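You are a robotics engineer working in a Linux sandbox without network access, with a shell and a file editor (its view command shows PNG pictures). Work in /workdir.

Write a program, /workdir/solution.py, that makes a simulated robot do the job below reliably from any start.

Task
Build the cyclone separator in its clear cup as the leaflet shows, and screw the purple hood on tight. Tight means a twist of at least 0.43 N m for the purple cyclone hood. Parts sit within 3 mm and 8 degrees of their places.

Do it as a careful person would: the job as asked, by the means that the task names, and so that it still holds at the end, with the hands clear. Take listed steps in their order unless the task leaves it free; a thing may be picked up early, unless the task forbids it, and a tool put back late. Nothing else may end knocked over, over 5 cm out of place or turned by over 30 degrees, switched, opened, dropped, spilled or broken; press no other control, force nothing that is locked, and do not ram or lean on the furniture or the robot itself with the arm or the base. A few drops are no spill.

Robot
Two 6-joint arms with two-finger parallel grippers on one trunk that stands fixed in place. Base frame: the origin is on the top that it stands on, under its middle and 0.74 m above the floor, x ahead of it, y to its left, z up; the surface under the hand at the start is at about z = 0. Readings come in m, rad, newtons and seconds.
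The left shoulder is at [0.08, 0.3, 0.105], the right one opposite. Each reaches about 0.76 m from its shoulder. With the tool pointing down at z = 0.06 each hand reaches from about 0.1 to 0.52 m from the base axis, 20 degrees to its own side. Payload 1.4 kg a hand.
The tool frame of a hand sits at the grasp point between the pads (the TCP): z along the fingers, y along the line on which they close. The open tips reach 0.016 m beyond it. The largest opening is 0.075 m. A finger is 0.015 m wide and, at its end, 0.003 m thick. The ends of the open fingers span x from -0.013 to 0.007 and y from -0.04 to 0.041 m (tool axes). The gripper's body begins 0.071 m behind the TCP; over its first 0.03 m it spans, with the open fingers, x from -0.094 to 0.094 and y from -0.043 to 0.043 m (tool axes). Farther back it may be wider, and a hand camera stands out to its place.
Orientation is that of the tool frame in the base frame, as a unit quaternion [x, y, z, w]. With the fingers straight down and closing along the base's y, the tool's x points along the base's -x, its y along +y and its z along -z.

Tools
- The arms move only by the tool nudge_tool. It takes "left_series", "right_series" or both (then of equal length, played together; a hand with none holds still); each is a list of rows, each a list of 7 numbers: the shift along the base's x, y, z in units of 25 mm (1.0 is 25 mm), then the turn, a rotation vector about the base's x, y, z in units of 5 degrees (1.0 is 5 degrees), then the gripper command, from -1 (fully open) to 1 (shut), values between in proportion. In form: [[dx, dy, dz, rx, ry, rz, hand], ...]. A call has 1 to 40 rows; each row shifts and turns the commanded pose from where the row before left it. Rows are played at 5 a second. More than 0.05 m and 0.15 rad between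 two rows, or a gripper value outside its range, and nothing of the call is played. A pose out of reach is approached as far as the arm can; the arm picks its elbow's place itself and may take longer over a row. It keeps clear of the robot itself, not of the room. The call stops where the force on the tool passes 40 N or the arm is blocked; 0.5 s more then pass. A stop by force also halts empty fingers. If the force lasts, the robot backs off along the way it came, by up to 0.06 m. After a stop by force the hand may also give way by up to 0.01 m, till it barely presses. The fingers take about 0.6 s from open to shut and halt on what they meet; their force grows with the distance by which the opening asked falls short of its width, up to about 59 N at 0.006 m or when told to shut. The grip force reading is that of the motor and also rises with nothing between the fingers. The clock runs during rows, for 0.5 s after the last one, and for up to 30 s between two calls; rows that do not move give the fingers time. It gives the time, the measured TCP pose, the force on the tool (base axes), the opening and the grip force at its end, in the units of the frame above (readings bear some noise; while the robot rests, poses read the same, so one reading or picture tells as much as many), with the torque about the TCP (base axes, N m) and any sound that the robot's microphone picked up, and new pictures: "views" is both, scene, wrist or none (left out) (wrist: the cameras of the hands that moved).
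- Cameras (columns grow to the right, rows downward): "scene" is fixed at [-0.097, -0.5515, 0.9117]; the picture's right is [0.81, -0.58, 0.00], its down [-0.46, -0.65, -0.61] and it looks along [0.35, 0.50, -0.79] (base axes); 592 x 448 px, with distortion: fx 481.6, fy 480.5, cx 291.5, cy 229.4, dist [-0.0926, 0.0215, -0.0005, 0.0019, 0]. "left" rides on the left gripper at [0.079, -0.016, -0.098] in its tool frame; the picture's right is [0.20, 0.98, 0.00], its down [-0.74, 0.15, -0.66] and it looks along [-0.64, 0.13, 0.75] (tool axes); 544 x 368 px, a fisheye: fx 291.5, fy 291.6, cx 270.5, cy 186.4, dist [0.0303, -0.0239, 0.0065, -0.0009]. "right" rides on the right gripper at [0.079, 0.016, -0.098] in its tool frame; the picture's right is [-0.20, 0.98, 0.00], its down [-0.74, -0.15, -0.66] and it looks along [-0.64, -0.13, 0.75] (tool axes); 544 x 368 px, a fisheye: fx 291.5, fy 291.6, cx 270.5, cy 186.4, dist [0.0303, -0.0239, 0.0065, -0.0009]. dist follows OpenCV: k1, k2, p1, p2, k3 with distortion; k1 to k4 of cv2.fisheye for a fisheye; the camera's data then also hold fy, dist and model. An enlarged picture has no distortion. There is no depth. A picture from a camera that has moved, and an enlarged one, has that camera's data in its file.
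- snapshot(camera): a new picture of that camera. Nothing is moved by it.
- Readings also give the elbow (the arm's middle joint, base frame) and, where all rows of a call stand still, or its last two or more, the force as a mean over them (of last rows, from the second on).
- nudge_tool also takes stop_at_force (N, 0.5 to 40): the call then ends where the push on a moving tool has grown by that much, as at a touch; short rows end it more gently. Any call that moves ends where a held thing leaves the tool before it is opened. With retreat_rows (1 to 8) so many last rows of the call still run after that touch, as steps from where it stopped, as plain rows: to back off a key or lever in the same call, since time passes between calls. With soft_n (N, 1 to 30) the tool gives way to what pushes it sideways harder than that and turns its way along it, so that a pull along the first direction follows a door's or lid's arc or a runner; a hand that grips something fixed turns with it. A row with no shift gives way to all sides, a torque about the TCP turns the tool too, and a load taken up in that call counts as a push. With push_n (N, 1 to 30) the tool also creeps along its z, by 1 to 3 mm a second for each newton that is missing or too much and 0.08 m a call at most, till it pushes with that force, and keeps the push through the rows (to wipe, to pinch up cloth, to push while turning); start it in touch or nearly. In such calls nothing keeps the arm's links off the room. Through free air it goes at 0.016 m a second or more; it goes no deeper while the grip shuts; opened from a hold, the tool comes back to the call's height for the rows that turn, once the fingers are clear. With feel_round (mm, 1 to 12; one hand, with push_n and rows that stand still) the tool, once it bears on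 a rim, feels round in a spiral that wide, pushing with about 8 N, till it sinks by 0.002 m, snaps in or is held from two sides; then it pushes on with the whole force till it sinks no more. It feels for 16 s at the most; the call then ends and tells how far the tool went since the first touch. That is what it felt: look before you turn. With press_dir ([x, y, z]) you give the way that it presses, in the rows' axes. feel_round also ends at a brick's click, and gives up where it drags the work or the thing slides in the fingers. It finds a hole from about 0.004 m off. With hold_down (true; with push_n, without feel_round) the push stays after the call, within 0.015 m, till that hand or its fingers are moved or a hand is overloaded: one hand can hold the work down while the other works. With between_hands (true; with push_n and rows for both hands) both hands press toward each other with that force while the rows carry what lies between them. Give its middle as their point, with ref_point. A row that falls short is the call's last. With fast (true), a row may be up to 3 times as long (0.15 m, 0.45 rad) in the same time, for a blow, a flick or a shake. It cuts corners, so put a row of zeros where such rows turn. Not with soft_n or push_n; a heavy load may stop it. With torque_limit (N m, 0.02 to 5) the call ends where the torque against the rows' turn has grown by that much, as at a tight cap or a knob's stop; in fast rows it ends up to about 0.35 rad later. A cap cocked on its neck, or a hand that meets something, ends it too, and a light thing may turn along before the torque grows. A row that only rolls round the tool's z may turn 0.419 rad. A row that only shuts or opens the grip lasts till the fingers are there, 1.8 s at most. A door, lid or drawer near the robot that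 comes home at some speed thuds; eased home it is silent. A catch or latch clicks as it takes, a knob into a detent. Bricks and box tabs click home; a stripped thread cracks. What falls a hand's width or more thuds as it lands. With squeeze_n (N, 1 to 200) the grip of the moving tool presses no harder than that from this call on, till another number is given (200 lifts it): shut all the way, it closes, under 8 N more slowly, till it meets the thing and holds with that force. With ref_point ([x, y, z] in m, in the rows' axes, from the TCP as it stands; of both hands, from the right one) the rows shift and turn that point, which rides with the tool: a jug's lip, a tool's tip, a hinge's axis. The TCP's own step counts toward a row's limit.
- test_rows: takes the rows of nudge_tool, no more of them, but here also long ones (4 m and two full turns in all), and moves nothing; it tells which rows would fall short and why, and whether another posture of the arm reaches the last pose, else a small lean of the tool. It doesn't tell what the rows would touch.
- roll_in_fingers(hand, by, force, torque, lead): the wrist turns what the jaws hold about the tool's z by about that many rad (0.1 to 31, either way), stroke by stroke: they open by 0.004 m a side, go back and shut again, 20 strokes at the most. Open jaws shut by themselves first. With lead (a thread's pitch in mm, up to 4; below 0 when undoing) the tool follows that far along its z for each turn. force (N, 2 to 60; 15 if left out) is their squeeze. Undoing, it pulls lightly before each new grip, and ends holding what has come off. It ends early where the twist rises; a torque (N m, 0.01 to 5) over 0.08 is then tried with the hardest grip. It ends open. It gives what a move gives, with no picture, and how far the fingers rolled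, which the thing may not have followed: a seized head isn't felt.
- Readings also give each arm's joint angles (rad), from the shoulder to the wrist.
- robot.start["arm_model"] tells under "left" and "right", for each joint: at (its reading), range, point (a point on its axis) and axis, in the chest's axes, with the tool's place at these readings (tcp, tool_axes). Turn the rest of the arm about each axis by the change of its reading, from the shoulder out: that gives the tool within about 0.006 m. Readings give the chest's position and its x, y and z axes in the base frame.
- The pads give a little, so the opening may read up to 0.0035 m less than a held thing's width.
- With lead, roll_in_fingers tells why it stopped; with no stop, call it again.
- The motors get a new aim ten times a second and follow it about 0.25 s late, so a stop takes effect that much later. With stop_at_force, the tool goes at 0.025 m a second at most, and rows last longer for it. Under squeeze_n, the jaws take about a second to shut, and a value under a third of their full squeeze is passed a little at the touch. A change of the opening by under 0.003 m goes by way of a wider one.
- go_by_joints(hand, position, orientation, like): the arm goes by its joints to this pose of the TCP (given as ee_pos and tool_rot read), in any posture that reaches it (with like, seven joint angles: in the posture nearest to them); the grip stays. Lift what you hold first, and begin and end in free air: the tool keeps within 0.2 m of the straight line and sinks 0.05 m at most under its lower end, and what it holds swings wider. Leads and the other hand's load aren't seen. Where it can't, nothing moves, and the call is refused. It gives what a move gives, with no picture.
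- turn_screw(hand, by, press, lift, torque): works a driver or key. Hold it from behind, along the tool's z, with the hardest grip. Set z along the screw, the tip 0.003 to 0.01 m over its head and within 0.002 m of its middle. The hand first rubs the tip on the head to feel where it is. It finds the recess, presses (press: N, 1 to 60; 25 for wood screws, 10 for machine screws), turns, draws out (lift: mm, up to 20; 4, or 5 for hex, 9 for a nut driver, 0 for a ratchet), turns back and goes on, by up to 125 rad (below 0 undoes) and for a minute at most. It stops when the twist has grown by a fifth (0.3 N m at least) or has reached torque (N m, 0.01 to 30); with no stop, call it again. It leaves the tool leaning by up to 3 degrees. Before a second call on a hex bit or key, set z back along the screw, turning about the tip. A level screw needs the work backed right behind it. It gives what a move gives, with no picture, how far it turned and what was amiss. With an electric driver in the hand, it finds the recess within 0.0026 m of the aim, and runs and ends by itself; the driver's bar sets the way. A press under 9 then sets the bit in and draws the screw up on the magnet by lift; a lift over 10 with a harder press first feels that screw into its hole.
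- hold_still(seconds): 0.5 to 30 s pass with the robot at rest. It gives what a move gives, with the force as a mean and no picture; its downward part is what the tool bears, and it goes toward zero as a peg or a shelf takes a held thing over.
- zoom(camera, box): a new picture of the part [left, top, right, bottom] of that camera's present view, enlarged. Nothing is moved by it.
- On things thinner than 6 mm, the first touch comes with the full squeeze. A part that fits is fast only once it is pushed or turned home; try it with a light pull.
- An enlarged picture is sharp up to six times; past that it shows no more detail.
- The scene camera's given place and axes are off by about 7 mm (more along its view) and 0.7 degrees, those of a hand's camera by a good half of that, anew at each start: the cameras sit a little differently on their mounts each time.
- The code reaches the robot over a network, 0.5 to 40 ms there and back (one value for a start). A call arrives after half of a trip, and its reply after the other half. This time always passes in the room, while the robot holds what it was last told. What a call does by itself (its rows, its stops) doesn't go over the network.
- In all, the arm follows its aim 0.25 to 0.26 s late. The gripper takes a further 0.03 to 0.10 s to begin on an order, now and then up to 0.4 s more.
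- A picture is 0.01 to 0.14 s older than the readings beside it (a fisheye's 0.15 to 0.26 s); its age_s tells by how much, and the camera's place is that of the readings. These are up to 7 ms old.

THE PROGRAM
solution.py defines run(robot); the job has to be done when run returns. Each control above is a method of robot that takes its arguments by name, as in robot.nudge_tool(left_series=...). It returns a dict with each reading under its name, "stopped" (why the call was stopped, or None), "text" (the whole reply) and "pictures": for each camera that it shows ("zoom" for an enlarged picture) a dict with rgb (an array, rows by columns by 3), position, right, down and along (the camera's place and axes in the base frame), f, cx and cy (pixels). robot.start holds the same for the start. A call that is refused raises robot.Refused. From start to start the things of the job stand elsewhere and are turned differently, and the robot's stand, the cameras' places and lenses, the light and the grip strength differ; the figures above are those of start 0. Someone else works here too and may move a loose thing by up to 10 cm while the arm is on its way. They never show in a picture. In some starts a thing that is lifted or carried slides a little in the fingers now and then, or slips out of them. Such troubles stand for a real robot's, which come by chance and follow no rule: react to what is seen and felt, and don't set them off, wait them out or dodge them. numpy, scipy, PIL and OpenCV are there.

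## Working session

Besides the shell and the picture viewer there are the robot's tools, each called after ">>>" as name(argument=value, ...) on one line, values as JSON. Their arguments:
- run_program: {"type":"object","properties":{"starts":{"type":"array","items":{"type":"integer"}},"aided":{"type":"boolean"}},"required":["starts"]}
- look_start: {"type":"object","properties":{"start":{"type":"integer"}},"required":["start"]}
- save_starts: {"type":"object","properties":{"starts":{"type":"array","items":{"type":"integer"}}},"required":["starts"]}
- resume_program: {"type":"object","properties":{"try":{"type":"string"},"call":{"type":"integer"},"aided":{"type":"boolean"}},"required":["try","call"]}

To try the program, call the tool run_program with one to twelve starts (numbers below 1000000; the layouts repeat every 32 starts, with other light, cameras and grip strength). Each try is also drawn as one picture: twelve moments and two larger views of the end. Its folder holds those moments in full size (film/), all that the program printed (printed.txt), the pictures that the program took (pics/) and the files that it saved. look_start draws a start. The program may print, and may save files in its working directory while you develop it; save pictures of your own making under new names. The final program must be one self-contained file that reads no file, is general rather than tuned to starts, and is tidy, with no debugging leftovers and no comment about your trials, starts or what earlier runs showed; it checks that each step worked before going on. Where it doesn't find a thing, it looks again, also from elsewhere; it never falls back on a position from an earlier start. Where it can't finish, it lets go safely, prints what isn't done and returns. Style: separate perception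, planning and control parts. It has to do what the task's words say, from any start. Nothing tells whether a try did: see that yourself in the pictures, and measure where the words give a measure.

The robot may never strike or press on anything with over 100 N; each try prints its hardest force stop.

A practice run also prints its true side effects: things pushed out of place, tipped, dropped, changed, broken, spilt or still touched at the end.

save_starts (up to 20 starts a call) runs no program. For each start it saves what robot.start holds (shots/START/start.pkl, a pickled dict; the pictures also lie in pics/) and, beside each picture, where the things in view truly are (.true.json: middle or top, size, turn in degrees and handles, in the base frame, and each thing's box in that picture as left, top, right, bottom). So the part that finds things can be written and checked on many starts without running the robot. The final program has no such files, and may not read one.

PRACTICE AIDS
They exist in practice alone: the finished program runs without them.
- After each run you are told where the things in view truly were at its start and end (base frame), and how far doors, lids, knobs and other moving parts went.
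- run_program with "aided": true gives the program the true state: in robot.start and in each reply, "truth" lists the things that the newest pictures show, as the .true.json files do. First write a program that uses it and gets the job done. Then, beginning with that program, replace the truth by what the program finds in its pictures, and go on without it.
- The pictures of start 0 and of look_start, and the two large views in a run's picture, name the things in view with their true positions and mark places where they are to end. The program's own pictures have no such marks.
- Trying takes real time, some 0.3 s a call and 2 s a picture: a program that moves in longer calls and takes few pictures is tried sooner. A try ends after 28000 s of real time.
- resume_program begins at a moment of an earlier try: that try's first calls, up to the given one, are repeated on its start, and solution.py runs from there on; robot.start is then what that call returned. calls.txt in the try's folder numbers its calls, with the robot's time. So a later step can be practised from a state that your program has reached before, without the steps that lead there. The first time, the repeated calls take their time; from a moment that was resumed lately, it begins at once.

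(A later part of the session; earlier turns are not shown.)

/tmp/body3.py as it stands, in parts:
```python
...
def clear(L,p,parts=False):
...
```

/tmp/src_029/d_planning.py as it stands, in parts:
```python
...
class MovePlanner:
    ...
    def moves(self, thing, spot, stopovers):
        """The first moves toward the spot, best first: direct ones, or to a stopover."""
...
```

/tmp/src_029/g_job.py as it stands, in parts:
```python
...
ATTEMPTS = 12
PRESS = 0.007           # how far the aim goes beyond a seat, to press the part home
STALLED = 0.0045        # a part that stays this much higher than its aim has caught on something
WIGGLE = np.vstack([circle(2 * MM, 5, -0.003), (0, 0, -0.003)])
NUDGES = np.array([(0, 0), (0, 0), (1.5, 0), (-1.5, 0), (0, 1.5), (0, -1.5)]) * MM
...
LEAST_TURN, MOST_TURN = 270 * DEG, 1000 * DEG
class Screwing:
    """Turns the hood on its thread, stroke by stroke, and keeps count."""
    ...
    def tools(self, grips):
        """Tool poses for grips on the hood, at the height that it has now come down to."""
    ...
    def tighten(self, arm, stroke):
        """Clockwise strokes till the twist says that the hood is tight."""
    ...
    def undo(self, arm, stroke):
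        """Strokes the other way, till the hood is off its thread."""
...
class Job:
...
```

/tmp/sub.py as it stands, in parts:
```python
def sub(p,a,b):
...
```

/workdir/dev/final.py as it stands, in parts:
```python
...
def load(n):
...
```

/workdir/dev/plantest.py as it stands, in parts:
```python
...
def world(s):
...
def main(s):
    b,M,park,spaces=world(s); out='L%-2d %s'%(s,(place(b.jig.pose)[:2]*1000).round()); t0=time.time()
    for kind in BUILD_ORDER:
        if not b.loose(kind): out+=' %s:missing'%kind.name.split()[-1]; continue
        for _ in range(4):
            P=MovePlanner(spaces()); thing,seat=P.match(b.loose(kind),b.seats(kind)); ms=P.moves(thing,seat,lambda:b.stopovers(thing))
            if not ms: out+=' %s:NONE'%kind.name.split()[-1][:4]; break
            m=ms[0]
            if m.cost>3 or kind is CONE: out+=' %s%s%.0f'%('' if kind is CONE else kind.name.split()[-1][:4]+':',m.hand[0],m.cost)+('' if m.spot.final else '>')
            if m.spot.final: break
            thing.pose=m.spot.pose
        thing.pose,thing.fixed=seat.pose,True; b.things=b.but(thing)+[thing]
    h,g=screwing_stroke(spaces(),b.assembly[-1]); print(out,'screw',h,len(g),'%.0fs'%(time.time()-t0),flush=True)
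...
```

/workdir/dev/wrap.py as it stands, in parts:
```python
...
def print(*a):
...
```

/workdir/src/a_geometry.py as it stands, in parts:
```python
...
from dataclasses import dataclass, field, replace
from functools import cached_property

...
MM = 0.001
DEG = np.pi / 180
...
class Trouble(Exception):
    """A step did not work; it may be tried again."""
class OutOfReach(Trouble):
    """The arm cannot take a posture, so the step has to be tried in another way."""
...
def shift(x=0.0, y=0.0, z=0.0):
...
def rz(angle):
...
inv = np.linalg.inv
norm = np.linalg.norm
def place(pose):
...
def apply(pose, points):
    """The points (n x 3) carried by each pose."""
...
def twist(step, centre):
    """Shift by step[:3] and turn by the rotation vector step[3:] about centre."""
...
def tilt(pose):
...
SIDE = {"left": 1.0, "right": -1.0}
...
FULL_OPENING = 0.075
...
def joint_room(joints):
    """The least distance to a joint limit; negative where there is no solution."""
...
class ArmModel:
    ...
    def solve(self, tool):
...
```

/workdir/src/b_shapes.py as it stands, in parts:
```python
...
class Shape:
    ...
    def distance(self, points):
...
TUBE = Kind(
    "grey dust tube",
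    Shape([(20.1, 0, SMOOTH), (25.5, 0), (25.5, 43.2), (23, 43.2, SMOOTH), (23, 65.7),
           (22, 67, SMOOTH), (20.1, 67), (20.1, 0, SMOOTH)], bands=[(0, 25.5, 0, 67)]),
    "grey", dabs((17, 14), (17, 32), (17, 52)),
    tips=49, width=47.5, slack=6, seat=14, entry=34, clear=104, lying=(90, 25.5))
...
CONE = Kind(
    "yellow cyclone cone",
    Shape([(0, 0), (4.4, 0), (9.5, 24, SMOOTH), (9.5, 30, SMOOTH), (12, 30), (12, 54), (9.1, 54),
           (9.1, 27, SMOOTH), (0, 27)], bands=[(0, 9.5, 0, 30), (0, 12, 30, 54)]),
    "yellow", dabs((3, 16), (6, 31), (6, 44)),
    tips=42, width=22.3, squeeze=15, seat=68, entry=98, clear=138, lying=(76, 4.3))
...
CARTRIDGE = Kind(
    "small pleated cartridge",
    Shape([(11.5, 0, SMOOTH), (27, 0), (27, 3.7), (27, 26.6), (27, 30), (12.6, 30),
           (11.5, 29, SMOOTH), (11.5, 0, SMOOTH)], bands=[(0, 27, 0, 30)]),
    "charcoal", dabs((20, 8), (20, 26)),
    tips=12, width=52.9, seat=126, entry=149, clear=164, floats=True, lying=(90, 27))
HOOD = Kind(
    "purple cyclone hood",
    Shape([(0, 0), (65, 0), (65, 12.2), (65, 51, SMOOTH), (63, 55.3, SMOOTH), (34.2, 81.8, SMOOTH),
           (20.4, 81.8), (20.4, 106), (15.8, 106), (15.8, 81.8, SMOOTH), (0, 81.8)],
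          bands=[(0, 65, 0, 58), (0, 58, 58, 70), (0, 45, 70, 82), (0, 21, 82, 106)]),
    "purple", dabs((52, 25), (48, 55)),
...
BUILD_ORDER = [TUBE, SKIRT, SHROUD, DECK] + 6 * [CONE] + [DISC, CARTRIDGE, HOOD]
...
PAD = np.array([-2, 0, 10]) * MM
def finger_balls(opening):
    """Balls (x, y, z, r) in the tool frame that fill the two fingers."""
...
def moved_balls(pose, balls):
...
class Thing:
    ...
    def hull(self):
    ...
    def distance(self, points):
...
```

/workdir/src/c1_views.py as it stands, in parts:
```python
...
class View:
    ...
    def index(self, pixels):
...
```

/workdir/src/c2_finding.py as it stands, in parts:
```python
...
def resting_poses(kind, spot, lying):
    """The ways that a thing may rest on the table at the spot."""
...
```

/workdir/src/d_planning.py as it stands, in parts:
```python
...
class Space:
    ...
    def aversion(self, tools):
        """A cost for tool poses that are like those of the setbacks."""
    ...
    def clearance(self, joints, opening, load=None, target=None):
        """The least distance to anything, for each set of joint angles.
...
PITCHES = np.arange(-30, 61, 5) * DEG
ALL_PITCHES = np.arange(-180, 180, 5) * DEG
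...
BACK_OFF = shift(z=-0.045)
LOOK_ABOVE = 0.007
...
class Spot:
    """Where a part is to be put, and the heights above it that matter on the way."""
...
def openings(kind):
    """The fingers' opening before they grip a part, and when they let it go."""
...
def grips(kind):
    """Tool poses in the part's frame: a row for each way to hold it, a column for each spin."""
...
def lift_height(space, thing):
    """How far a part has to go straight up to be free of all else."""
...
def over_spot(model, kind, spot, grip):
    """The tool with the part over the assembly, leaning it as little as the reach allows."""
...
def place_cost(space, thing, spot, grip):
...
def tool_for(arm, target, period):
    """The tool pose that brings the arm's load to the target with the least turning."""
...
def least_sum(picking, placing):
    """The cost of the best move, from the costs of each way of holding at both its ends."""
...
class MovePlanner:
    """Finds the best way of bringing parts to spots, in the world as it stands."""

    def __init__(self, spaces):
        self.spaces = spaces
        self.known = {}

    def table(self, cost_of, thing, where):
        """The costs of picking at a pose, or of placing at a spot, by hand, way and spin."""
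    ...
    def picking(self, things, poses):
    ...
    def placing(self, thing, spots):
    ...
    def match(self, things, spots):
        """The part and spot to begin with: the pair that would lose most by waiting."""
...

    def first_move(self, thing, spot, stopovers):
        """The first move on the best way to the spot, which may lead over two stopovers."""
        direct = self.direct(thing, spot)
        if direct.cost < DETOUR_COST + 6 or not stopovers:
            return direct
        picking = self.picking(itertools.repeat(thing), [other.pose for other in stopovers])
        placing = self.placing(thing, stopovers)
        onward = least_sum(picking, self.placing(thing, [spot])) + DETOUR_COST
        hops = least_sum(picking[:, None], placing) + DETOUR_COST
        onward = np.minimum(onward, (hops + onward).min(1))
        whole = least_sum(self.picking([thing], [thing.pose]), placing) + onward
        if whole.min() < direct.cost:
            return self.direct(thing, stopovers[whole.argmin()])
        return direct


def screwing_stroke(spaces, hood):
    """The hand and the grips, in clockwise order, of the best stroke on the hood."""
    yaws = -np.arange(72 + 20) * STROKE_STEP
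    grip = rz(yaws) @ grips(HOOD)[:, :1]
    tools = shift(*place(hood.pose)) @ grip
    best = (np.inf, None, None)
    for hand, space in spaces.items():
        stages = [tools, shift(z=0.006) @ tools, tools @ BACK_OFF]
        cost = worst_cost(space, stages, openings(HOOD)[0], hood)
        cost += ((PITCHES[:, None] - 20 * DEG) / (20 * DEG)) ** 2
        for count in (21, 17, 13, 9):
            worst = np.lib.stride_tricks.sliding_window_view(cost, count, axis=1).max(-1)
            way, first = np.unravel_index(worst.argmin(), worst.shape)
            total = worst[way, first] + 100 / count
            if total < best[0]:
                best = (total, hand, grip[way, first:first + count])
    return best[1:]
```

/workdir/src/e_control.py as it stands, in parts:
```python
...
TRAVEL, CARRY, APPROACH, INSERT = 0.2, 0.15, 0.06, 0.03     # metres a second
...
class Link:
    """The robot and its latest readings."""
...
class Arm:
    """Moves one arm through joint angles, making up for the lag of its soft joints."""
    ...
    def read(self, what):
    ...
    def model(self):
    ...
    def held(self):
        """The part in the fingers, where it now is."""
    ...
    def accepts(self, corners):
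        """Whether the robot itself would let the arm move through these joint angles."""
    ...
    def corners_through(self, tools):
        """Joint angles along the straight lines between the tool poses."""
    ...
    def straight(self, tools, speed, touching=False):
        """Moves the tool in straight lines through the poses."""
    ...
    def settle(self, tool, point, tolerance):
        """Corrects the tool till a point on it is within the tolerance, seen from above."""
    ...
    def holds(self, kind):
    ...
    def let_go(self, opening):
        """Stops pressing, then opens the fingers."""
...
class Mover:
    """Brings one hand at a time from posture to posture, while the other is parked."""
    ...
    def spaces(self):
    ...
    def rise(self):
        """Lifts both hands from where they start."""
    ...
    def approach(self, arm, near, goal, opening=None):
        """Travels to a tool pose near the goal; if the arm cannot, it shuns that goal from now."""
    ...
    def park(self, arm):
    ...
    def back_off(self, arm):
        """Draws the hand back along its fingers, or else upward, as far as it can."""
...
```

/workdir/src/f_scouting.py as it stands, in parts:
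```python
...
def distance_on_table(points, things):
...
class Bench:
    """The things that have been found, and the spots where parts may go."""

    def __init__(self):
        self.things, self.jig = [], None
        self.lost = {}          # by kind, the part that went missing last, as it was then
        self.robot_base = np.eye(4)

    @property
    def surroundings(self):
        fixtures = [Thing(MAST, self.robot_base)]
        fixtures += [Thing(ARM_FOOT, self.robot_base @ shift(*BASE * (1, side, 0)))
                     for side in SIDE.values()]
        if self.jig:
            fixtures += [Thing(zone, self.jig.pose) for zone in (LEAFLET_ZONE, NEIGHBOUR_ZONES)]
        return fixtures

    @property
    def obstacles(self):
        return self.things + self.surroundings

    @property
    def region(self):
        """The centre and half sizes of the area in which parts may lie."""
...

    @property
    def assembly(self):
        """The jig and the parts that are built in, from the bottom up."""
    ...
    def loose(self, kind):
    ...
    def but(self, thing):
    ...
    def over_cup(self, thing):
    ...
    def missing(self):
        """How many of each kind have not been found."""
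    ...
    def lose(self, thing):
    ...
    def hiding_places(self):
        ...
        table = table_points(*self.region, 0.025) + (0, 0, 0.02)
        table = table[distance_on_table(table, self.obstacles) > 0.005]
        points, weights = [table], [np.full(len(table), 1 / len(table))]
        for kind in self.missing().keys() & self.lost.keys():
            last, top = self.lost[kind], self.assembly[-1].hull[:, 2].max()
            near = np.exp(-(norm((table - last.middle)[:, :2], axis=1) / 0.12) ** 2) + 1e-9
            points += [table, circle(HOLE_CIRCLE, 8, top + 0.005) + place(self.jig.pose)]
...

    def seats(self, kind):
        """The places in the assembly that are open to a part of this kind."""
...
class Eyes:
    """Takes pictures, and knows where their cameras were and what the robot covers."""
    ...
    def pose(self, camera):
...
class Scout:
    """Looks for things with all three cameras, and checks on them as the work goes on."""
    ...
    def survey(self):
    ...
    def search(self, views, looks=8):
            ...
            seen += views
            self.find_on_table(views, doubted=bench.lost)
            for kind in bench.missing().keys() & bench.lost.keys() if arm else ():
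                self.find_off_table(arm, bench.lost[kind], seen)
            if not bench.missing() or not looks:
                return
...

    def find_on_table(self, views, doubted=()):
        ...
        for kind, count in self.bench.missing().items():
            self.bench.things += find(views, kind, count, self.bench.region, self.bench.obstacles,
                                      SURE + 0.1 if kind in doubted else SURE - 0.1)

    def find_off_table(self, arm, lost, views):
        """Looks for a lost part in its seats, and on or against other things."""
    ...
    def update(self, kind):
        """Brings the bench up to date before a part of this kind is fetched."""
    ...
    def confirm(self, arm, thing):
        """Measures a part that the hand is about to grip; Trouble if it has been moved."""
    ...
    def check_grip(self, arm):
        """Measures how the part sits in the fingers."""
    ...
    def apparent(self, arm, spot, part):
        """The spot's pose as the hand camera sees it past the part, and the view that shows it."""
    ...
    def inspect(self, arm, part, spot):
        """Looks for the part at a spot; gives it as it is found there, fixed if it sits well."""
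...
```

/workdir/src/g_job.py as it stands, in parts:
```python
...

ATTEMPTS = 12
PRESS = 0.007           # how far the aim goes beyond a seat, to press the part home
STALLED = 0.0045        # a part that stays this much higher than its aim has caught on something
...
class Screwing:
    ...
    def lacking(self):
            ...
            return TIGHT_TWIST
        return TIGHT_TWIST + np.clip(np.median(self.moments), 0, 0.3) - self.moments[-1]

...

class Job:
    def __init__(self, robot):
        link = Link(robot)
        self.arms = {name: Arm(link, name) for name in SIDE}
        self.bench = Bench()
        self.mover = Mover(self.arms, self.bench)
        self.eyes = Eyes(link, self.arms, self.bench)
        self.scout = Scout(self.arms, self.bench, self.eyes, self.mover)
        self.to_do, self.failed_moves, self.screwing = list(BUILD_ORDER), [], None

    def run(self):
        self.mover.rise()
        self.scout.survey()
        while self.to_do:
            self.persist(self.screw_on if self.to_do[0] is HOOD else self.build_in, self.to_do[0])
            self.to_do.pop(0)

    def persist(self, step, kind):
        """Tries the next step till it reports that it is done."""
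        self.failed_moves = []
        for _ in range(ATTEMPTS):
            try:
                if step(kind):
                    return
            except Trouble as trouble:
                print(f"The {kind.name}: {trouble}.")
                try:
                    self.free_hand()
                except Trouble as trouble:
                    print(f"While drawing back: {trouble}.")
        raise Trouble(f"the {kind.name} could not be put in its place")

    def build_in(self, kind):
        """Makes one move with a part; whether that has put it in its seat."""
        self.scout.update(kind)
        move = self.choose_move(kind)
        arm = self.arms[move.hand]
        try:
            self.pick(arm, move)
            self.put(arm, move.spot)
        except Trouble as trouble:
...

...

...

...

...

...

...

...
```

```bash
cd /workdir; python3 - <<'EOF'
s=open('/workdir/src/g_job.py').read()
a=s.index('class Job:')
s=s[:a]+'''class Job:
    def __init__(self, robot):
        link = Link(robot)
        self.arms = {name: Arm(link, name) for name in SIDE}
        self.bench = Bench()
        self.mover = Mover(self.arms, self.bench)
        self.eyes = Eyes(link, self.arms, self.bench)
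        self.scout = Scout(self.arms, self.bench, self.eyes, self.mover)
        self.screwing, self.tight = None, False

    def run(self):
        """Takes the leaflet's steps in their order; one that fails is tried again."""
        self.mover.rise()
        self.scout.survey()
        attempts = Counter()
        while not self.tight:
            to_do = self.bench.to_do
            kind = to_do[0] if to_do else HOOD
            attempts[len(to_do)] += 1
            if attempts[len(to_do)] == 1:
                for arm in self.arms.values():
                    arm.setbacks.clear()
            if attempts[len(to_do)] > ATTEMPTS:
                raise Trouble(f"too many attempts with the {kind.name} have failed")
            try:
                self.build_in(kind) if to_do else self.screw_tight()
            except Trouble as trouble:
                print(f"The {kind.name}: {trouble}.")
                self.recover()

    def build_in(self, kind):
        """Makes one move with a part of this kind: into its seat, or to a stopover."""
        built = len(self.bench.assembly)
        self.scout.update(kind)
        if len(self.bench.assembly) > built:
            return
        arm, move = self.go_for(kind)
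        try:
            self.pick(arm, move)
            self.put(arm, move.spot)
        except Trouble:
            arm.setbacks.append(arm.goal)
            raise

    def go_for(self, kind):
        """Chooses a move that the robot accepts, and brings the hand before the part."""
        things = self.bench.loose(kind)
        if not things:
            raise Trouble("it was not found")
        things = [thing for thing in things if self.bench.over_cup(thing)] or things
        planner = MovePlanner(self.mover.spaces(), self.bench.stopovers)
        for _ in range(REFUSALS):
            move = planner.first_move(*planner.match(things, self.bench.seats(kind)))
            arm = self.arms[move.hand]
            if move.cost == np.inf:
                break
            if self.mover.approach(arm, move.tool @ BACK_OFF, move.tool, openings(kind)[0]):
                return arm, move
        raise Trouble("neither hand can get at it")

    def pick(self, arm, move):
        self.scout.confirm(arm, move.thing)
        way = [move.tool @ shift(z=-0.035), move.tool]
        if not arm.accepts(arm.corners_through([arm.tool, *way])):
            raise OutOfReach(f"the {arm.name} arm cannot reach it")
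        arm.straight(way, APPROACH)
        arm.settle(move.tool, PAD, 1.8 * MM)
        arm.grip(move.thing)
        arm.straight([shift(z=lift_height(self.mover.space(arm), move.thing)) @ arm.tool], APPROACH)
        self.scout.check_grip(arm)

    def carry(self, arm, spot):
        """Brings the held part over the spot, turned as suits the arm best."""
        thing, space = arm.load.thing, self.mover.space(arm)
        options = rz(np.arange(0, 2 * np.pi - DEG, spot.period or 3 * DEG)) @ inv(arm.load.pose)
        costs = place_cost(space, thing, spot, options)
        for _ in range(REFUSALS // 4 if np.isfinite(costs.min()) else 0):
            grip = options[(costs + space.aversion(spot.pose @ options)).argmin()]
            over = over_spot(arm.model, thing.kind, spot, grip)
            if self.mover.approach(arm, over, spot.pose @ grip):
                return
        raise Trouble("it cannot be put there as it is held")

    def put(self, arm, spot):
        """Puts the held part at the spot, and looks whether it sits there."""
        thing = arm.load.thing
        self.carry(arm, spot)
        target = spot.pose
        for nudge in NUDGES:
            above = shift(z=spot.entry + LOOK_ABOVE) @ tool_for(arm, target, spot.period)
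            arm.straight([above], APPROACH)
            self.scout.check_grip(arm)
            target, _ = self.scout.apparent(arm, spot, arm.held)
            if self.lower(arm, spot, shift(*nudge) @ target):
                break
        else:
            raise Trouble("it does not go in")
        thing.pose = spot.pose @ inv(target) @ arm.held.pose
        arm.let_go(openings(thing.kind)[1])
        self.mover.back_off(arm)
        self.bench.lose(thing)
        found = self.scout.inspect(arm, thing, spot)
        if not found or found.fixed != spot.final:
            raise Trouble("it is not seen to sit right")
        self.bench.things.append(found)

    def lower(self, arm, spot, target):
        """Lowers the held part onto the target; whether it went all the way."""
        tool = tool_for(arm, target, spot.period)
        out = (place(tool) - arm.model.foot) * (1, 1, 0)
        tool = shift(*-CREEP * out / norm(out)) @ tool
        poised = shift(z=spot.entry + 0.003) @ tool
        arm.straight([poised], INSERT)
        arm.settle(poised, place(arm.load.pose), 1.2 * MM)
        first = max(spot.entry - 0.009, -PRESS)
        for height in np.linspace(first, -PRESS, int(np.ceil((first + PRESS) / 0.02)) + 1):
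            for way in (shift(z=[height]), shift(*WIGGLE.T) @ shift(z=height)):
                arm.straight(way @ tool, INSERT, touching=True)
                if place(arm.held.pose)[2] - place(target)[2] < max(height, 0) + STALLED:
                    break
            else:
                return False
        arm.settle(shift(z=-0.002) @ tool, place(arm.load.pose), 1.0 * MM)
        return True

    def screw_tight(self):
        """Screws the hood tight; if it jams on the way, frees it to be put on anew."""
        screwing = self.screwing = self.screwing or Screwing(self.bench.assembly[-1])
        hand, stroke = screwing_stroke(self.mover.spaces(), screwing.hood)
        if hand is None:
            raise Trouble("neither hand can turn it")
        arm, start = self.arms[hand], screwing.tools(stroke[0])
        if not self.mover.approach(arm, start @ BACK_OFF, start, openings(HOOD)[0]):
            raise Trouble(f"the {hand} arm cannot reach it")
        arm.straight([start], APPROACH)
        screwing.tighten(arm, stroke)
        if screwing.turned < LEAST_TURN:
            screwing.undo(arm, stroke)
            screwing.hood.fixed, self.screwing = False, None
            raise Trouble("it jams before it is down")
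        self.tight = True
        self.mover.back_off(arm)

    def recover(self):
        """After a trouble: puts down what is still held, and draws the hand back."""
        arm = self.mover.active
        if not arm:
            return
        thing = arm.load and arm.load.thing
        if thing and not thing.fixed:
            for spot in [*self.bench.stopovers(thing, arm.held.pose), Spot(thing.pose)]:
                with suppress(Trouble):
                    if arm.holds(thing.kind):
                        return self.put(arm, spot)
            if arm.load:
                thing.pose = arm.held.pose
                self.bench.lose(thing)
        with suppress(Trouble):
            arm.let_go(min(max(arm.opening, arm.width + 0.011), FULL_OPENING))
            self.mover.back_off(arm)


def run(robot):
    job = Job(robot)
    try:
        job.run()
    except Trouble as trouble:
        parts = [f"the {kind.name}" for kind in dict.fromkeys(job.bench.to_do)]
        print(f"Stopped: {trouble}. Not done: {', '.join([*parts, 'screwing the hood tight'])}.")
    try:
        if job.mover.active:
            job.mover.park(job.mover.active)
    except Trouble as trouble:
        print(f"The hand could not be parked: {trouble}.")
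'''
open('/workdir/src/g_job.py','w').write(s)
exec(open('/workdir/dev/sub.py').read())
sub('g_job.py','ATTEMPTS = 12\n','ATTEMPTS = 12           # at each step\nREFUSALS = 32           # ways of getting at a part that are tried in one attempt\nCREEP = 0.5 * MM        # how far the soft arm stretches while it presses\n')
sub('g_job.py','np.median(self.moments), 0, 0.3)','np.median(self.moments[:12]), 0, 0.3)')
sub('f_scouting.py','''    @property
    def obstacles(self):
        return self.things + self.surroundings
''','''    @property
    def known(self):
        return self.things + self.surroundings

    @property
    def obstacles(self):
        return self.known + self.sought

    @property
    def sought(self):
        """The lost parts that have not been found again."""
        return [self.lost[kind] for kind in self.missing() if kind in self.lost]
''')
sub('f_scouting.py','''        table = table[distance_on_table(table, self.obstacles) > 0.005]
        points, weights = [table], [np.full(len(table), 1 / len(table))]
        for kind in self.missing().keys() & self.lost.keys():
            last, top = self.lost[kind], self.assembly[-1].hull[:, 2].max()
''','''        table = table[distance_on_table(table, self.known) > 0.005]
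        points, weights = [table], [np.full(len(table), 1 / len(table))]
        top = self.assembly[-1].hull[:, 2].max()
        for last in self.sought:
''')
sub('f_scouting.py','''            for kind in bench.missing().keys() & bench.lost.keys() if arm else ():
                self.find_off_table(arm, bench.lost[kind], seen)
''','''            for lost in bench.sought if arm else ():
                self.find_off_table(arm, lost, seen)
''')
sub('f_scouting.py','self.bench.region, self.bench.obstacles,\n','self.bench.region, self.bench.known,\n')
sub('d_planning.py','''    def __init__(self, spaces):
        self.spaces = spaces
        self.known = {}
''','''    def __init__(self, spaces, stopovers):
        self.spaces = spaces
        self.stopovers = cache(lambda thing: stopovers(thing, thing.pose))
        self.known = {}
''')
sub('d_planning.py','''    def first_move(self, thing, spot, stopovers):
        """The first move on the best way to the spot, which may lead over two stopovers."""
        direct = self.direct(thing, spot)
''','''    def first_move(self, thing, spot):
        """The first move on the best way to the spot, which may lead over two stopovers."""
        direct, stopovers = self.direct(thing, spot), self.stopovers(thing)
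''')
sub('a_geometry.py','from functools import cached_property','from functools import cache, cached_property')
sub('d_planning.py','''        cost += ((PITCHES[:, None] - 20 * DEG) / (20 * DEG)) ** 2
''','''        cost += ((PITCHES[:, None] - 20 * DEG) / (20 * DEG)) ** 2 + space.aversion(tools)
''')
sub('/workdir/dev/plantest.py','''P=MovePlanner(spaces()); thing,seat=P.match(b.loose(kind),b.seats(kind)); ms=P.moves(thing,seat,lambda:b.stopovers(thing))
            if not ms: out+=' %s:NONE'%kind.name.split()[-1][:4]; break
            m=ms[0]''','''P=MovePlanner(spaces(),b.stopovers); thing,seat=P.match(b.loose(kind),b.seats(kind)); m=P.first_move(thing,seat)
            if m.cost==np.inf: out+=' %s:NONE'%kind.name.split()[-1][:4]; break''')
EOF
python3 --version; (python3 dev/plantest.py 0 1 2 3 4 5 6 7 > /tmp/p1.txt 2>&1 & python3 dev/plantest.py 8 9 10 11 12 13 14 15 > /tmp/p2.txt 2>&1; wait); cat /tmp/p1.txt /tmp/p2.txt
```

```text
Python 3.13.15
L0  [292.  65.] r1 l1 r1 l1 l7 r12 screw left 21 8s
L1  [292.  65.] l0 r2 l0 r1 l8 r8 screw left 21 8s
L2  [292. -85.] r1 l2 r1 r1 r9 r11 screw right 21 8s
L3  [ 292. -135.] r0 l1 r0 r2 l7 r7 screw right 17 8s
L4  [292. -35.] r1 l0 l0 r7 l7 cone:NONE screw right 21 11s
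L5  [292. -35.] r1 l2 r1 l1 r7 l7 screw right 21 8s
L6  [ 292. -135.] r1 r0 r0 r7 l7 r9 screw right 17 8s
L7  [292.  65.] l1 r1 r0 l2 r7 l7 screw left 21 8s
L8  [292.  15.] l1 r1 l0 r1 l7 r8 screw left 21 8s
L9  [242. -85.] r1 r0 l0 r7 l7 cone:missing screw left 21 7s
L10 [ 292. -335.] r0 r1 r1 r7 r8 r10 screw right 17 6s
L11 [292. -35.] r0 l1 l0 r1 r7 l8 screw right 21 8s
L12 [ 292. -235.] r0 r2 r1 r7 r9 r9 screw right 17 6s
L13 [ 292. -335.] r1 r2 r1 r7 r9 r11 screw right 17 6s
L14 [292.  65.] l1 r1 l0 l1 r7 l9 screw left 21 8s
L15 [292. -85.] r1 r1 l2 r0 l7 r7 cart:l5 screw right 21 8s
```

```bash
cd /workdir; grep "choose_move\|PRINT" runs/029_start100/notes.txt | cut -c1-170; cat > /tmp/t.py <<'EOF'
import sys; sys.argv=['x']
exec(open('/workdir/dev/plantest.py').read().split("if __name__")[0])
b,M,park,spaces=world(4)
print([(t.kind.name.split()[-1],(t.middle*1000).round(),round(tilt(t.pose)/DEG)) for t in b.things])
c=[t for t in b.loose(CONE) if tilt(t.pose)>0.5][0]
P=MovePlanner(spaces(),b.stopovers)
pk=P.picking([c],[c.pose])[0]; print('pick',[(i//72,int(ALL_PITCHES[i%72]/DEG),round(v,1)) for i,v in enumerate(pk) if v<60])
st=P.stopovers(c); print(len(st))
pl=P.placing(c,st)
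for s,row in zip(st,pl): print((place(s.pose)*1000).round(),round(tilt(s.pose)/DEG),least_sum(pk,row).round(1),[(i//72,int(ALL_PITCHES[i%72]/DEG)) for i,v in enumerate(row) if v<20][::3])
EOF
python3 /tmp/t.py | cut -c1-260
```

```text
  73.7 == choose_move 1s real 203 GREY DUST TUBE right cost 0.4 pitch 20 final True[79 33 75 52 90 6][48 9 106 46 89 6]
 104.3 == choose_move 0s real 259 ORANGE DUST SKIRT left cost 0.7 pitch 15 final True[5 -16 139 47 97 18][54 28 79 61 90 -7]
 136.4 == choose_move 0s real 320 MESH SHROUD left cost 0.3 pitch 20 final True[18 21 96 48 97 16][48 19 85 60 97 16]
 160.4 == choose_move 0s real 370 WHITE CONE DECK left cost 0.2 pitch 20 final True[-5 19 106 39 95 8][54 23 79 62 89 -7]
 186.3 == choose_move 1s real 431 YELLOW CYCLONE CONE right cost 1.1 pitch 25 final True[-2 -45 147 60 105 43][46 10 94 51 89 4]
 224.1 == choose_move 1s real 508 YELLOW CYCLONE CONE left cost 0.2 pitch 25 final True[56 -11 131 38 90 -4][58 12 91 57 103 25]
 257.3 == choose_move 1s real 572 YELLOW CYCLONE CONE left cost 0.8 pitch 25 final True[37 5 116 38 94 6][51 25 74 59 87 -9]
 283.5 == choose_move 1s real 634 YELLOW CYCLONE CONE right cost 1.0 pitch 40 final True[60 -26 147 20 88 3][51 -17 126 33 93 8]
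 320.9 == choose_move 0s real 715 YELLOW CYCLONE CONE right cost 8.3 pitch 55 final True[75 24 106 70 98 -24][24 -10 125 36 40 -49]
 353.1 == choose_move 0s real 790 YELLOW CYCLONE CONE left cost 8.5 pitch 40 final True[42 57 39 57 63 -41][42 6 103 45 63 -41]
 395.2 == choose_move 0s real 869 BLUE VORTEX DISC right cost 0.2 pitch 20 final True[14 17 106 39 94 19][47 8 91 63 84 -9]
 426.3 == choose_move 0s real 947 SMALL PLEATED CARTRIDGE right cost 0.1 pitch 20 final True[-10 6 121 34 85 -7][48 8 89 63 89 6]
 451.1 == choose_move 0s real 1006 PURPLE CYCLONE HOOD right cost 0.6 pitch 25 final True[-10 35 65 56 84 -6][48 4 87 64 90 6]
[('cup', array([304., -35.,  44.]), 0), ('tube', array([144., 154.,  34.]), 0), ('skirt', array([248., 291.,  14.]), 0), ('shroud', array([429., 132.,  25.]), 0), ('deck', array([427., 344.,  10.]), 0), ('cone', array([199.,  71.,  27.]), 0), ('cone', array([ 
pick []
30
[ 206. -256.   10.] 0 inf [(0, -35), (0, 45), (0, 59), (1, -45), (1, -29), (1, -14), (1, 0), (1, 14), (1, 29), (1, 45)]
[ 192. -208.   10.] 0 inf [(0, -29), (0, 25), (0, 40), (0, 55), (1, -40), (1, -25), (1, -10), (1, 5), (1, 20), (1, 35)]
[ 178. -160.   10.] 0 inf [(0, -55), (0, -40), (0, -10), (0, 25), (0, 40), (0, 55), (1, -55), (1, -40), (1, -25), (1, -10), (1, 5), (1, 20), (1, 35), (1, 50)]
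[ 254. -242.   10.] 0 inf [(0, 35), (0, 50), (1, -50), (1, -35), (1, -20), (1, -5), (1, 10), (1, 25), (1, 40), (1, 55)]
[ 240. -194.   10.] 0 inf [(0, 25), (0, 40), (0, 55), (1, -29), (1, -14), (1, 0), (1, 14), (1, 29), (1, 45), (1, 59)]
[ 226. -146.   10.] 0 inf [(0, -35), (0, -20), (0, 20), (0, 35), (0, 50), (1, -40), (1, -25), (1, -10), (1, 5), (1, 20), (1, 35), (1, 50)]
[ 94. -75.   4.] 76 inf [(0, -85), (0, -70), (0, 100), (0, 115), (1, -95), (1, -80), (1, 90), (1, 105)]
[101. -94.   4.] 76 inf [(0, -105), (0, -90), (0, -75), (0, -59), (1, 80), (1, 95), (1, 110)]
[ 120. -101.    4.] 76 inf [(0, -85), (0, -70), (0, -55), (0, -40), (1, 59), (1, 75), (1, 90), (1, 105)]
[139. -94.   4.] 76 inf [(0, -85), (1, -65), (1, 95)]
[146. -75.   4.] 76 inf [(0, -85), (0, -70), (0, -55), (0, -40), (1, -80), (1, -65), (1, -50), (1, 80), (1, 95)]
[139. -56.   4.] 76 inf [(0, 65), (0, 80), (0, 95), (0, 110), (1, -80), (1, -65), (1, -50), (1, -35)]
[120. -49.   4.] 76 inf [(0, 75), (0, 90), (0, 105), (0, 119), (1, -90), (1, -75), (1, -59)]
[101. -56.   4.] 76 inf [(0, 75), (1, -90), (1, -75), (1, -59), (1, 75)]
[ 174. -395.    4.] 76 inf [(1, -105), (1, 45), (1, 59), (1, 75), (1, 90), (1, 105)]
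[ 181. -414.    4.] 76 inf [(1, -105), (1, -90), (1, -75), (1, -59), (1, 45), (1, 59), (1, 75), (1, 90), (1, 105)]
[ 200. -421.    4.] 76 inf [(1, -95), (1, -80), (1, -65), (1, -50)]
[ 219. -414.    4.] 76 inf [(1, -105), (1, -90), (1, -75)]
[ 226. -395.    4.] 76 inf [(1, -110), (1, -95), (1, -80), (1, -65), (1, -50), (1, 65)]
[ 219. -376.    4.] 76 inf [(1, -105), (1, -90), (1, -75), (1, -59), (1, 75), (1, 90), (1, 105)]
[ 200. -369.    4.] 76 inf [(1, -80), (1, 80), (1, 95)]
[ 181. -376.    4.] 76 inf [(1, 70), (1, 85), (1, 100)]
[334. 245.   4.] 76 inf [(0, 65), (0, 80), (0, 95), (0, 110)]
[341. 226.   4.] 76 inf [(0, -110), (0, -95), (0, -80), (0, 55), (0, 70), (0, 85), (0, 100), (0, 115), (1, 119)]
[360. 219.   4.] 76 inf [(0, -85), (0, -70), (0, -55), (0, 50), (0, 65), (0, 80), (0, 95)]
[379. 226.   4.] 76 inf [(0, -85), (0, -70), (0, -55), (0, -40)]
[386. 245.   4.] 76 inf [(0, -95), (0, -80), (0, -65), (0, -50), (0, -35)]
[379. 264.   4.] 76 inf [(0, -105), (0, -90), (0, -75), (0, -59), (0, -45), (0, 40), (0, 55), (0, 70), (1, -45), (1, -29)]
[360. 271.   4.] 76 inf [(0, -105), (0, -90), (0, -75), (0, -59), (0, 85), (0, 100), (0, 115)]
[341. 264.   4.] 76 inf [(0, 80), (0, 95), (0, 110)]
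```

```bash
cd /workdir; cat > /tmp/t.py <<'EOF'
import sys; sys.argv=['x']
exec(open('/workdir/dev/plantest.py').read().split("if __name__")[0])
b,M,park,spaces=world(4)
for t in b.things: print(t.kind.name.split()[-1],(t.middle*1000).round(),round(tilt(t.pose)/DEG),t.pose[:3,2].round(2))
c=[t for t in b.loose(CONE) if tilt(t.pose)>0.5][0]
g=grips(CONE); tools=c.pose@g
for h,sp in spaces().items():
    ok=np.abs(tools[...,2,1])<=np.sin(8*DEG); J=sp.model.solve(tools); room=joint_room(J); v=ok&(room>0.01)
    cl=sp.clearance(J[v],openings(CONE)[0],target=c); print(h,ok.sum(),v.sum(),np.sort(cl)[::-1][:8]*1000)
    for t in sp.things:
        s2=replace(sp,things=[t]); x=s2.clearance(J[v],openings(CONE)[0],target=c)
        if len(x) and x.min()<0.005: print('  ',t.kind.name,(x<0).sum(),len(x))
EOF
python3 /tmp/t.py | cut -c1-200; grep -h cone shots/4/*true.json | head -0; sed -n '/== survey/,+16p' runs/029_start100/notes.txt | cut -c1-120; ls shots/4 shots/4/pics; cat dev/truthlib.py
```

```text
cup [304. -35.  44.] 0 [0. 0. 1.]
tube [144. 154.  34.] 0 [0. 0. 1.]
skirt [248. 291.  14.] 0 [0. 0. 1.]
shroud [429. 132.  25.] 0 [0. 0. 1.]
deck [427. 344.  10.] 0 [0. 0. 1.]
cone [199.  71.  27.] 0 [0. 0. 1.]
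cone [ 167. -100.    9.] 77 [0.95 0.24 0.22]
cone [327.  98.  27.] 0 [0. 0. 1.]
cone [ 441. -126.   27.] 0 [0. 0. 1.]
cone [ 188. -324.   27.] 0 [0. 0. 1.]
cone [190. -60.  27.] 0 [0. 0. 1.]
disc [ 422. -210.   18.] 0 [0. 0. 1.]
cartridge [ 374. -348.   15.] 0 [0. 0. 1.]
hood [ 537. -373.   53.] 0 [0. 0. 1.]
stand [ 216. -201.   20.] 0 [0. 0. 1.]
left 144 46 [-2.023 -2.518 -2.787 -2.865 -2.883 -2.951 -3.398 -4.406]
   jig with the clear cup 29 46
   grey dust tube 12 46
   orange dust skirt 12 46
   mesh shroud 12 46
   white cone deck 12 46
   yellow cyclone cone 12 46
   yellow cyclone cone 12 46
   yellow cyclone cone 12 46
   yellow cyclone cone 12 46
   yellow cyclone cone 12 46
   yellow cyclone cone 46 46
   blue vortex disc 12 46
   small pleated cartridge 12 46
   purple cyclone hood 12 46
   cone stand 30 46
   camera mast 12 46
   foot of an arm 12 46
   foot of an arm 12 46
   zone of the leaflet, behind the jig 12 46
   neighbouring workplaces, beside the jig 12 46
right 144 41 [-2.568 -2.828 -2.909 -2.931 -2.998 -4.434 -5.742 -7.464]
   jig with the clear cup 33 41
   grey dust tube 20 41
   orange dust skirt 20 41
   mesh shroud 20 41
   white cone deck 20 41
   yellow cyclone cone 20 41
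   yellow cyclone cone 20 41
   yellow cyclone cone 20 41
   yellow cyclone cone 20 41
   yellow cyclone cone 20 41
   yellow cyclone cone 41 41
   blue vortex disc 20 41
   small pleated cartridge 20 41
   purple cyclone hood 20 41
   cone stand 34 41
   camera mast 20 41
   foot of an arm 20 41
   foot of an arm 20 41
   zone of the leaflet, behind the jig 20 41
   neighbouring workplaces, beside the jig 20 41
  73.7 == survey 182s real 187 base [-5.5 0.3 0.0] true offset [-5.6 1.3 0.0 0.0 0.0 -0.2]
         stand err[0.2 -0.7 0.3] tilt 0.0/0 yaw 0.2 true[216 -201 20]
         hood err[2.5 -2.5 -0.5] tilt 0.2/0 true[537 -373 53]
         skirt err[0.8 0.7 -0.4] tilt 0.1/0 true[248 291 14]
         disc err[1.8 -2.1 -0.4] tilt 0.1/0 yaw 0.1 true[422 -210 18]
         cone err[0.6 -0.0 -0.0] tilt 0.1/0 true[190 -60 27]
         cone err[0.4 -0.2 0.0] tilt 0.1/0 true[326 98 27]
         cone err[1.5 0.6 -0.4] tilt 0.2/0 true[442 -126 27]
         cone err[0.4 0.1 -0.2] tilt 0.2/0 true[199 70 27]
         cone err[0.6 -2.2 -0.1] tilt 0.1/0 true[189 -324 27]
         cone err[-0.2 -0.0 -0.2] tilt 76.0/77 true[167 -100 10]
         deck err[1.6 1.2 0.1] tilt 0.1/0 yaw 0.4 true[427 344 10]
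         shroud err[2.2 -0.1 0.4] tilt 0.2/0 true[429 132 25]
         cartridge err[1.2 -2.0 -0.3] tilt 0.1/0 true[374 -348 15]
         tube err[0.9 0.3 -0.3] tilt 0.1/0 true[144 154 34]
  73.7 == choose_move 1s real 203 GREY DUST TUBE right cost 0.4 pitch 20 final True[79 33 75 52 90 6][48 9 106 46 89 6]
  85.4    r v0.20 at [132 135 108] err [-2.0 -1.0 0.8 -0.1 0.1 -0.1] F [-0 -3 -1] Mz 0.02 w 69.1
shots/4:
pics
start.pkl

shots/4/pics:
000_left.json
000_left.png
000_left.true.json
000_right.json
000_right.png
000_right.true.json
000_scene.json
000_scene.png
000_scene.true.json
KIND={k.name.split()[-1]:k for k in BUILD_ORDER+[STAND]}; KIND['cup']=JIG
def from_truth(ts):
    out=[]
    for t in ts:
        n=t['name'].split()[-1]
        if n not in KIND: continue
        k=KIND[n]; x,y,z=t['centre']; yaw=t['yaw']*DEG
        if k is JIG: T=shift(x-0.016,y)
        elif k is STAND: T=shift(x,y)@rz(yaw+np.pi/2)
        elif t['tilt']>60: T=shift(x,y,0.0095)@rz(yaw)@ry(77*DEG)@shift(z=-0.027)
        else: T=shift(x,y,t['foot_top_z'][0])@rz(yaw)
        out.append(Thing(k,T,k is JIG))
    return out
def truth_things(s):
    import glob,json
    seen={}
    for f in glob.glob(f'/workdir/shots/{s}/pics/*.true.json'):
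        for t in json.load(open(f))['things']: seen[(t['name'],*t['centre'])]=t
    ts=list(seen.values())
    if not any('cup' in t['name'] for t in ts):
        c=[t for t in ts if 'cover' in t['name']][0]; ts.append(dict(name='cup',centre=[c['centre'][0]-0.118,c['centre'][1]-0.555,0],yaw=0))
    return from_truth(ts)grep: shots/4/*true.json: No such file or directory
```

```bash
cd /workdir; cat > /tmp/t.py <<'EOF'
import sys; sys.argv=['x']
exec(open('/workdir/dev/plantest.py').read().split("if __name__")[0])
b,M,park,spaces=world(4)
for kind in BUILD_ORDER[:10]:
    P=MovePlanner(spaces(),b.stopovers); thing,seat=P.match(b.loose(kind),b.seats(kind)); m=P.first_move(thing,seat)
    print(kind.name,(thing.middle*1000).round(),round(tilt(thing.pose)/DEG),m.cost)
    if m.cost==np.inf: break
    thing.pose,thing.fixed=seat.pose,True; b.things=b.but(thing)+[thing]
c=thing
pk=P.picking([c],[c.pose])[0]; print('pick',[(i//72,int(ALL_PITCHES[i%72]/DEG),round(float(v),1)) for i,v in enumerate(pk) if v<1e4])
g=grips(CONE); tools=c.pose@g
for h,sp in spaces().items():
    ok=np.abs(tools[...,2,1])<=np.sin(8*DEG); J=sp.model.solve(tools); room=joint_room(J); v=ok&(room>0.01)
    cl=sp.clearance(J[v],openings(CONE)[0],target=c); print(h,ok.sum(),v.sum(),np.sort(cl)[::-1][:8]*1000,lift_height(sp,c))
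    F=moved_balls(tools[v],finger_balls(openings(CONE)[0])); print(np.sort((F[...,2]-F[...,3]).min(1))[::-1][:20]*1000)
EOF
python3 /tmp/t.py | cut -c1-300; grep -A12 "353.1 == choose" runs/029_start100/notes.txt | cut -c1-170;  grep -A6 "320.9 == choose" runs/029_start100/notes.txt | cut -c1-170
```

```text
grey dust tube [144. 154.  34.] 0 0.4598477718061129
orange dust skirt [248. 291.  14.] 0 0.6910892755755796
mesh shroud [429. 132.  25.] 0 0.28398038068821196
white cone deck [427. 344.  10.] 0 0.2524149177441159
yellow cyclone cone [ 188. -324.   27.] 0 1.0314633271862754
yellow cyclone cone [199.  71.  27.] 0 0.3833967532711479
yellow cyclone cone [327.  98.  27.] 0 0.20561729252143068
yellow cyclone cone [ 441. -126.   27.] 0 6.867298701963246
yellow cyclone cone [190. -60.  27.] 0 7.287389693482319
yellow cyclone cone [ 167. -100.    9.] 77 inf
pick [(0, 105, 309.7), (1, 105, 326.5)]
left 144 46 [ 1.148 -0.26  -1.682 -2.023 -2.518 -2.787 -2.823 -2.865] 0.025
[9.44  9.44  9.304 9.304 9.164 9.164 8.898 8.898 8.897 8.897 8.643 8.643 8.501 8.501 8.401 8.401 8.174 8.174 8.119 8.119]
right 144 41 [ 1.116 -0.299 -1.728 -2.568 -2.828 -2.875 -2.909 -2.931] 0.025
[9.44  9.304 9.164 8.898 8.897 8.643 8.501 8.401 8.174 8.119 8.119 7.964 7.755 7.755 7.41  7.41  7.088 6.791 6.522 6.281]
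 353.1 == choose_move 0s real 790 YELLOW CYCLONE CONE left cost 8.5 pitch 40 final True[42 57 39 57 63 -41][42 6 103 45 63 -41]
 359.5    r v0.20 at [218 -476 284] err [-3.0 0.9 1.3 -0.3 0.2 0.0] F [0 1 -2] Mz 0.07 w 33.4
 367.8    l v0.20 at [438 -87 94] err [1.0 0.8 3.6 -0.5 -0.3 0.2] F [-2 1 1] Mz 0.05 w 46.5
 367.8 #195 measure_loose v151 0.2s cone sup 0.70 n 351 moved [0.5 -1.2 1.0 -0.2 0.3 -0.0] err[2.1 -0.5 0.6] tilt 0.2/0 true[442 -126 27]
 370.1    l v0.06 at [437 -118 59] err [-0.2 0.1 1.8 0.1 0.3 -0.1] F [-2 2 -1] Mz -0.04 w 46.5
 375.0    l v0.06 at [439 -121 76] err [0.0 -0.3 -8.2 0.6 0.7 0.0] F [2 -1 -0] Mz -0.02 w 22.4
 375.0 #197 measure_held v152 0.2s cone sup 0.68 n 314 moved [0.5 0.3 -0.8 -0.3 1.5 0.0] err[-6.1 6.0 -23.5] tilt 2.3/3 true[451 -132 67]
 380.4    l v0.15 at [279 7 190] err [-2.6 5.2 -6.9 0.9 0.6 -0.0] F [-2 2 -4] Mz -0.02 w 22.5
 382.0    l v0.06 at [284 -2 171] err [1.5 -3.9 6.8 -1.2 -0.6 -0.1] F [1 -2 0] Mz -0.03 w 22.5
 382.0 #198 measure_held v153 0.6s cone sup 0.64 n 312 moved [9.9 -0.6 -0.4 -0.5 -8.6 0.2] err[1.0 1.8 0.1] tilt 9.4/11 true[299 -6 138]
 382.0 #199 measure_assembly v154 0.4s sup 0.54 n 1102 top moves [-2.2 2.4 0.6] [0.0 -0.1 -0.6]
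 385.7    l v0.03 at [280 3 163] err [0.3 -0.7 -0.3 -0.3 -0.2 0.2] F [-2 3 -2] Mz -0.02 w 22.5
 386.9    l v0.03T at [281 2 154] err [1.1 -1.6 3.4 -0.5 -0.4 0.0] F [2 -3 1] Mz 0.00 w 22.5
 320.9 == choose_move 0s real 715 YELLOW CYCLONE CONE right cost 8.3 pitch 55 final True[75 24 106 70 98 -24][24 -10 125 36 40 -49]
 326.2    r v0.20 at [153 -59 70] err [1.3 0.1 1.8 0.1 -0.2 -0.1] F [-1 -1 1] Mz -0.04 w 45.8
 326.2 #183 measure_loose v139 0.3s cone sup 0.76 n 322 moved [-0.6 -1.0 2.1 -1.2 -0.3 -0.0] err[-0.8 -0.9 1.3] tilt 77.2/77 true[167 -100 10]
 328.3    r v0.06 at [154 -76 27] err [-0.3 -0.3 0.1 0.0 -0.1 -0.2] F [0 -0 1] Mz -0.03 w 45.8
 332.6    r v0.06 at [156 -77 50] err [0.3 -0.3 -0.2 -0.4 0.1 -0.0] F [0 0 -1] Mz -0.01 w 23.2
 332.6 #185 measure_held v140 0.1s cone sup 0.76 n 216 moved [0.1 -0.3 0.4 -1.1 -0.3 -0.1] err[-0.4 -0.5 1.1] tilt 78.7/78 true[167 -101 35]
 338.9    r v0.15 at [285 -75 189] err [-1.0 1.8 -1.0 -0.1 0.0 -0.2] F [0 0 1] Mz 0.02 w 23.2
```

```bash
cd /workdir; cat > dev/lyingtest.py <<'EOF'
import sys; args=sys.argv[1:]; sys.argv=['x']
exec(open('/workdir/dev/plantest.py').read().split("if __name__")[0])
kind={'cone':CONE,'tube':TUBE,'cart':CARTRIDGE}[args[0]]; rng=np.random.default_rng(int(args[1])); res=[]
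for s in map(int,args[2:]):
    b,M,park,spaces=world(s); n=BUILD_ORDER.index(kind)+(3 if kind is CONE else 0)
    for k in BUILD_ORDER[:n]:
        if not b.loose(k): continue
        t=b.loose(k)[0]; t.pose,t.fixed=b.seats(k)[0].pose,True; b.things=b.but(t)+[t]
    c=b.loose(kind)[0]; start=c.middle*(1,1,0)
    for i in range(6):
        while True:
            f=rng.random(); p=start*(1-f)+f*place(b.jig.pose)+np.r_[rng.normal(0,0.05,2),0]
            pose=resting_poses(kind,p,True)[rng.integers(24)]
            if b.jig.distance(np.array([p+(0,0,0.004)]))[0]<-0.002: pose=shift(z=0.0086)@pose
            h=apply(pose,kind.shape.hull)
            if norm(p[:2]-place(b.jig.pose)[:2])>0.07 and all(o.distance(h).min()>-0.001 for o in b.but(c)+b.surroundings): break
        c.pose=pose; out=[]
        for skew in (0,15,-15,30,-30,45,-45):
            g=apply(pose,np.array([[0,0,kind.tips*MM+0.005]]))[0]; c.pose=twist((0,0,0,0,0,skew*DEG),g)@pose
            P=MovePlanner(spaces(),b.stopovers); out.append(P.picking([c],[c.pose]).min())
            if skew==0: t0=time.time(); m=P.first_move(c,b.seats(kind)[0]); dt=time.time()-t0
        res.append(out+[m.cost]); print(s,((p-place(b.jig.pose))[:2]*1000).round(),np.round(out,0),'move %.0f %s %.0fs'%(m.cost,m.spot.final,dt),flush=True)
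r=np.array(res); print('pickable: plain %.2f  15: %.2f  30: %.2f 45: %.2f | move %.2f'%(*[(r[:,:k].min(1)<35).mean() for k in (1,3,5,7)],np.isfinite(r[:,-1]).mean()))
EOF
(python3 dev/lyingtest.py cone 0 0 1 2 3 4 5 6 7 > /tmp/p1.txt 2>&1 & python3 dev/lyingtest.py cone 1 8 10 11 12 13 14 15 > /tmp/p2.txt 2>&1; wait); grep -h "move inf\|pickable" /tmp/p1.txt /tmp/p2.txt; grep -c True /tmp/p1.txt
```

```text
0 [ 61. -72.] [inf  9. inf  7. inf 23. inf] move inf True 3s
0 [  64. -175.] [inf inf inf inf inf inf inf] move inf True 4s
0 [ 112. -224.] [inf inf inf inf 35. inf 12.] move inf True 4s
0 [  68. -161.] [inf inf inf inf inf inf 39.] move inf True 3s
0 [  61. -193.] [inf inf inf inf inf inf inf] move inf True 4s
1 [214. -70.] [  inf   inf   30.   inf   12.   inf 8970.] move inf True 4s
2 [-61. -89.] [inf inf inf inf inf inf inf] move inf True 4s
3 [ 89. -34.] [inf inf inf inf inf inf inf] move inf True 4s
3 [ 94. -40.] [inf inf inf 29. inf  9. inf] move inf True 4s
4 [ 78. -61.] [inf inf 11. inf  6. inf  7.] move inf True 4s
5 [-72. -96.] [ inf  inf  inf  inf 961.  inf 237.] move inf True 3s
5 [-92.  21.] [  inf   inf   inf   inf   inf 1081.   inf] move inf True 4s
5 [ -62. -113.] [inf inf inf inf inf 86. inf] move inf True 4s
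5 [ -71. -109.] [inf inf inf inf inf inf inf] move inf True 4s
6 [-102.   -3.] [  inf   inf   inf   inf 7038.   inf   12.] move inf True 4s
pickable: plain 0.69  15: 0.75  30: 0.79 45: 0.81 | move 0.69
8 [  0. 104.] [inf inf inf 17. inf  7. 17.] move inf True 4s
8 [-92. -31.] [ inf  inf  44.  inf  17.  inf 526.] move inf True 3s
10 [214. -92.] [ inf  inf 197.  inf  15.  inf  12.] move inf True 3s
11 [123. -73.] [inf inf 43. inf 18. inf 45.] move inf True 3s
11 [  77. -100.] [inf inf inf inf inf inf inf] move inf True 3s
11 [ 115. -102.] [inf inf inf inf inf 18. inf] move inf True 3s
11 [ 87. -52.] [  inf   inf 5415.   inf   inf   inf   inf] move inf True 3s
12 [  71. -203.] [inf 33. inf inf inf inf inf] move inf True 3s
12 [  50. -348.] [   inf    inf    inf    inf 40005.    inf    16.] move inf True 3s
13 [-138.  -11.] [ inf  inf  inf 244.  inf   9.  inf] move inf True 3s
13 [-134.  -53.] [ inf  inf  inf   8.  inf  11. 199.] move inf True 3s
13 [-58. -89.] [inf inf inf inf inf inf inf] move inf True 3s
14 [134.  19.] [ inf  inf  inf  inf  inf  inf 218.] move inf True 4s
14 [104. -78.] [   inf 13879.    inf   234.    inf    16.    inf] move inf True 4s
15 [129.  14.] [  inf   inf   inf   inf 1077.   inf   18.] move inf True 4s
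15 [52. 65.] [inf inf inf inf inf inf inf] move inf True 4s
15 [  92. -137.] [inf inf inf inf inf 52. inf] move inf True 3s
pickable: plain 0.60  15: 0.62  30: 0.74 45: 0.86 | move 0.60
27
```

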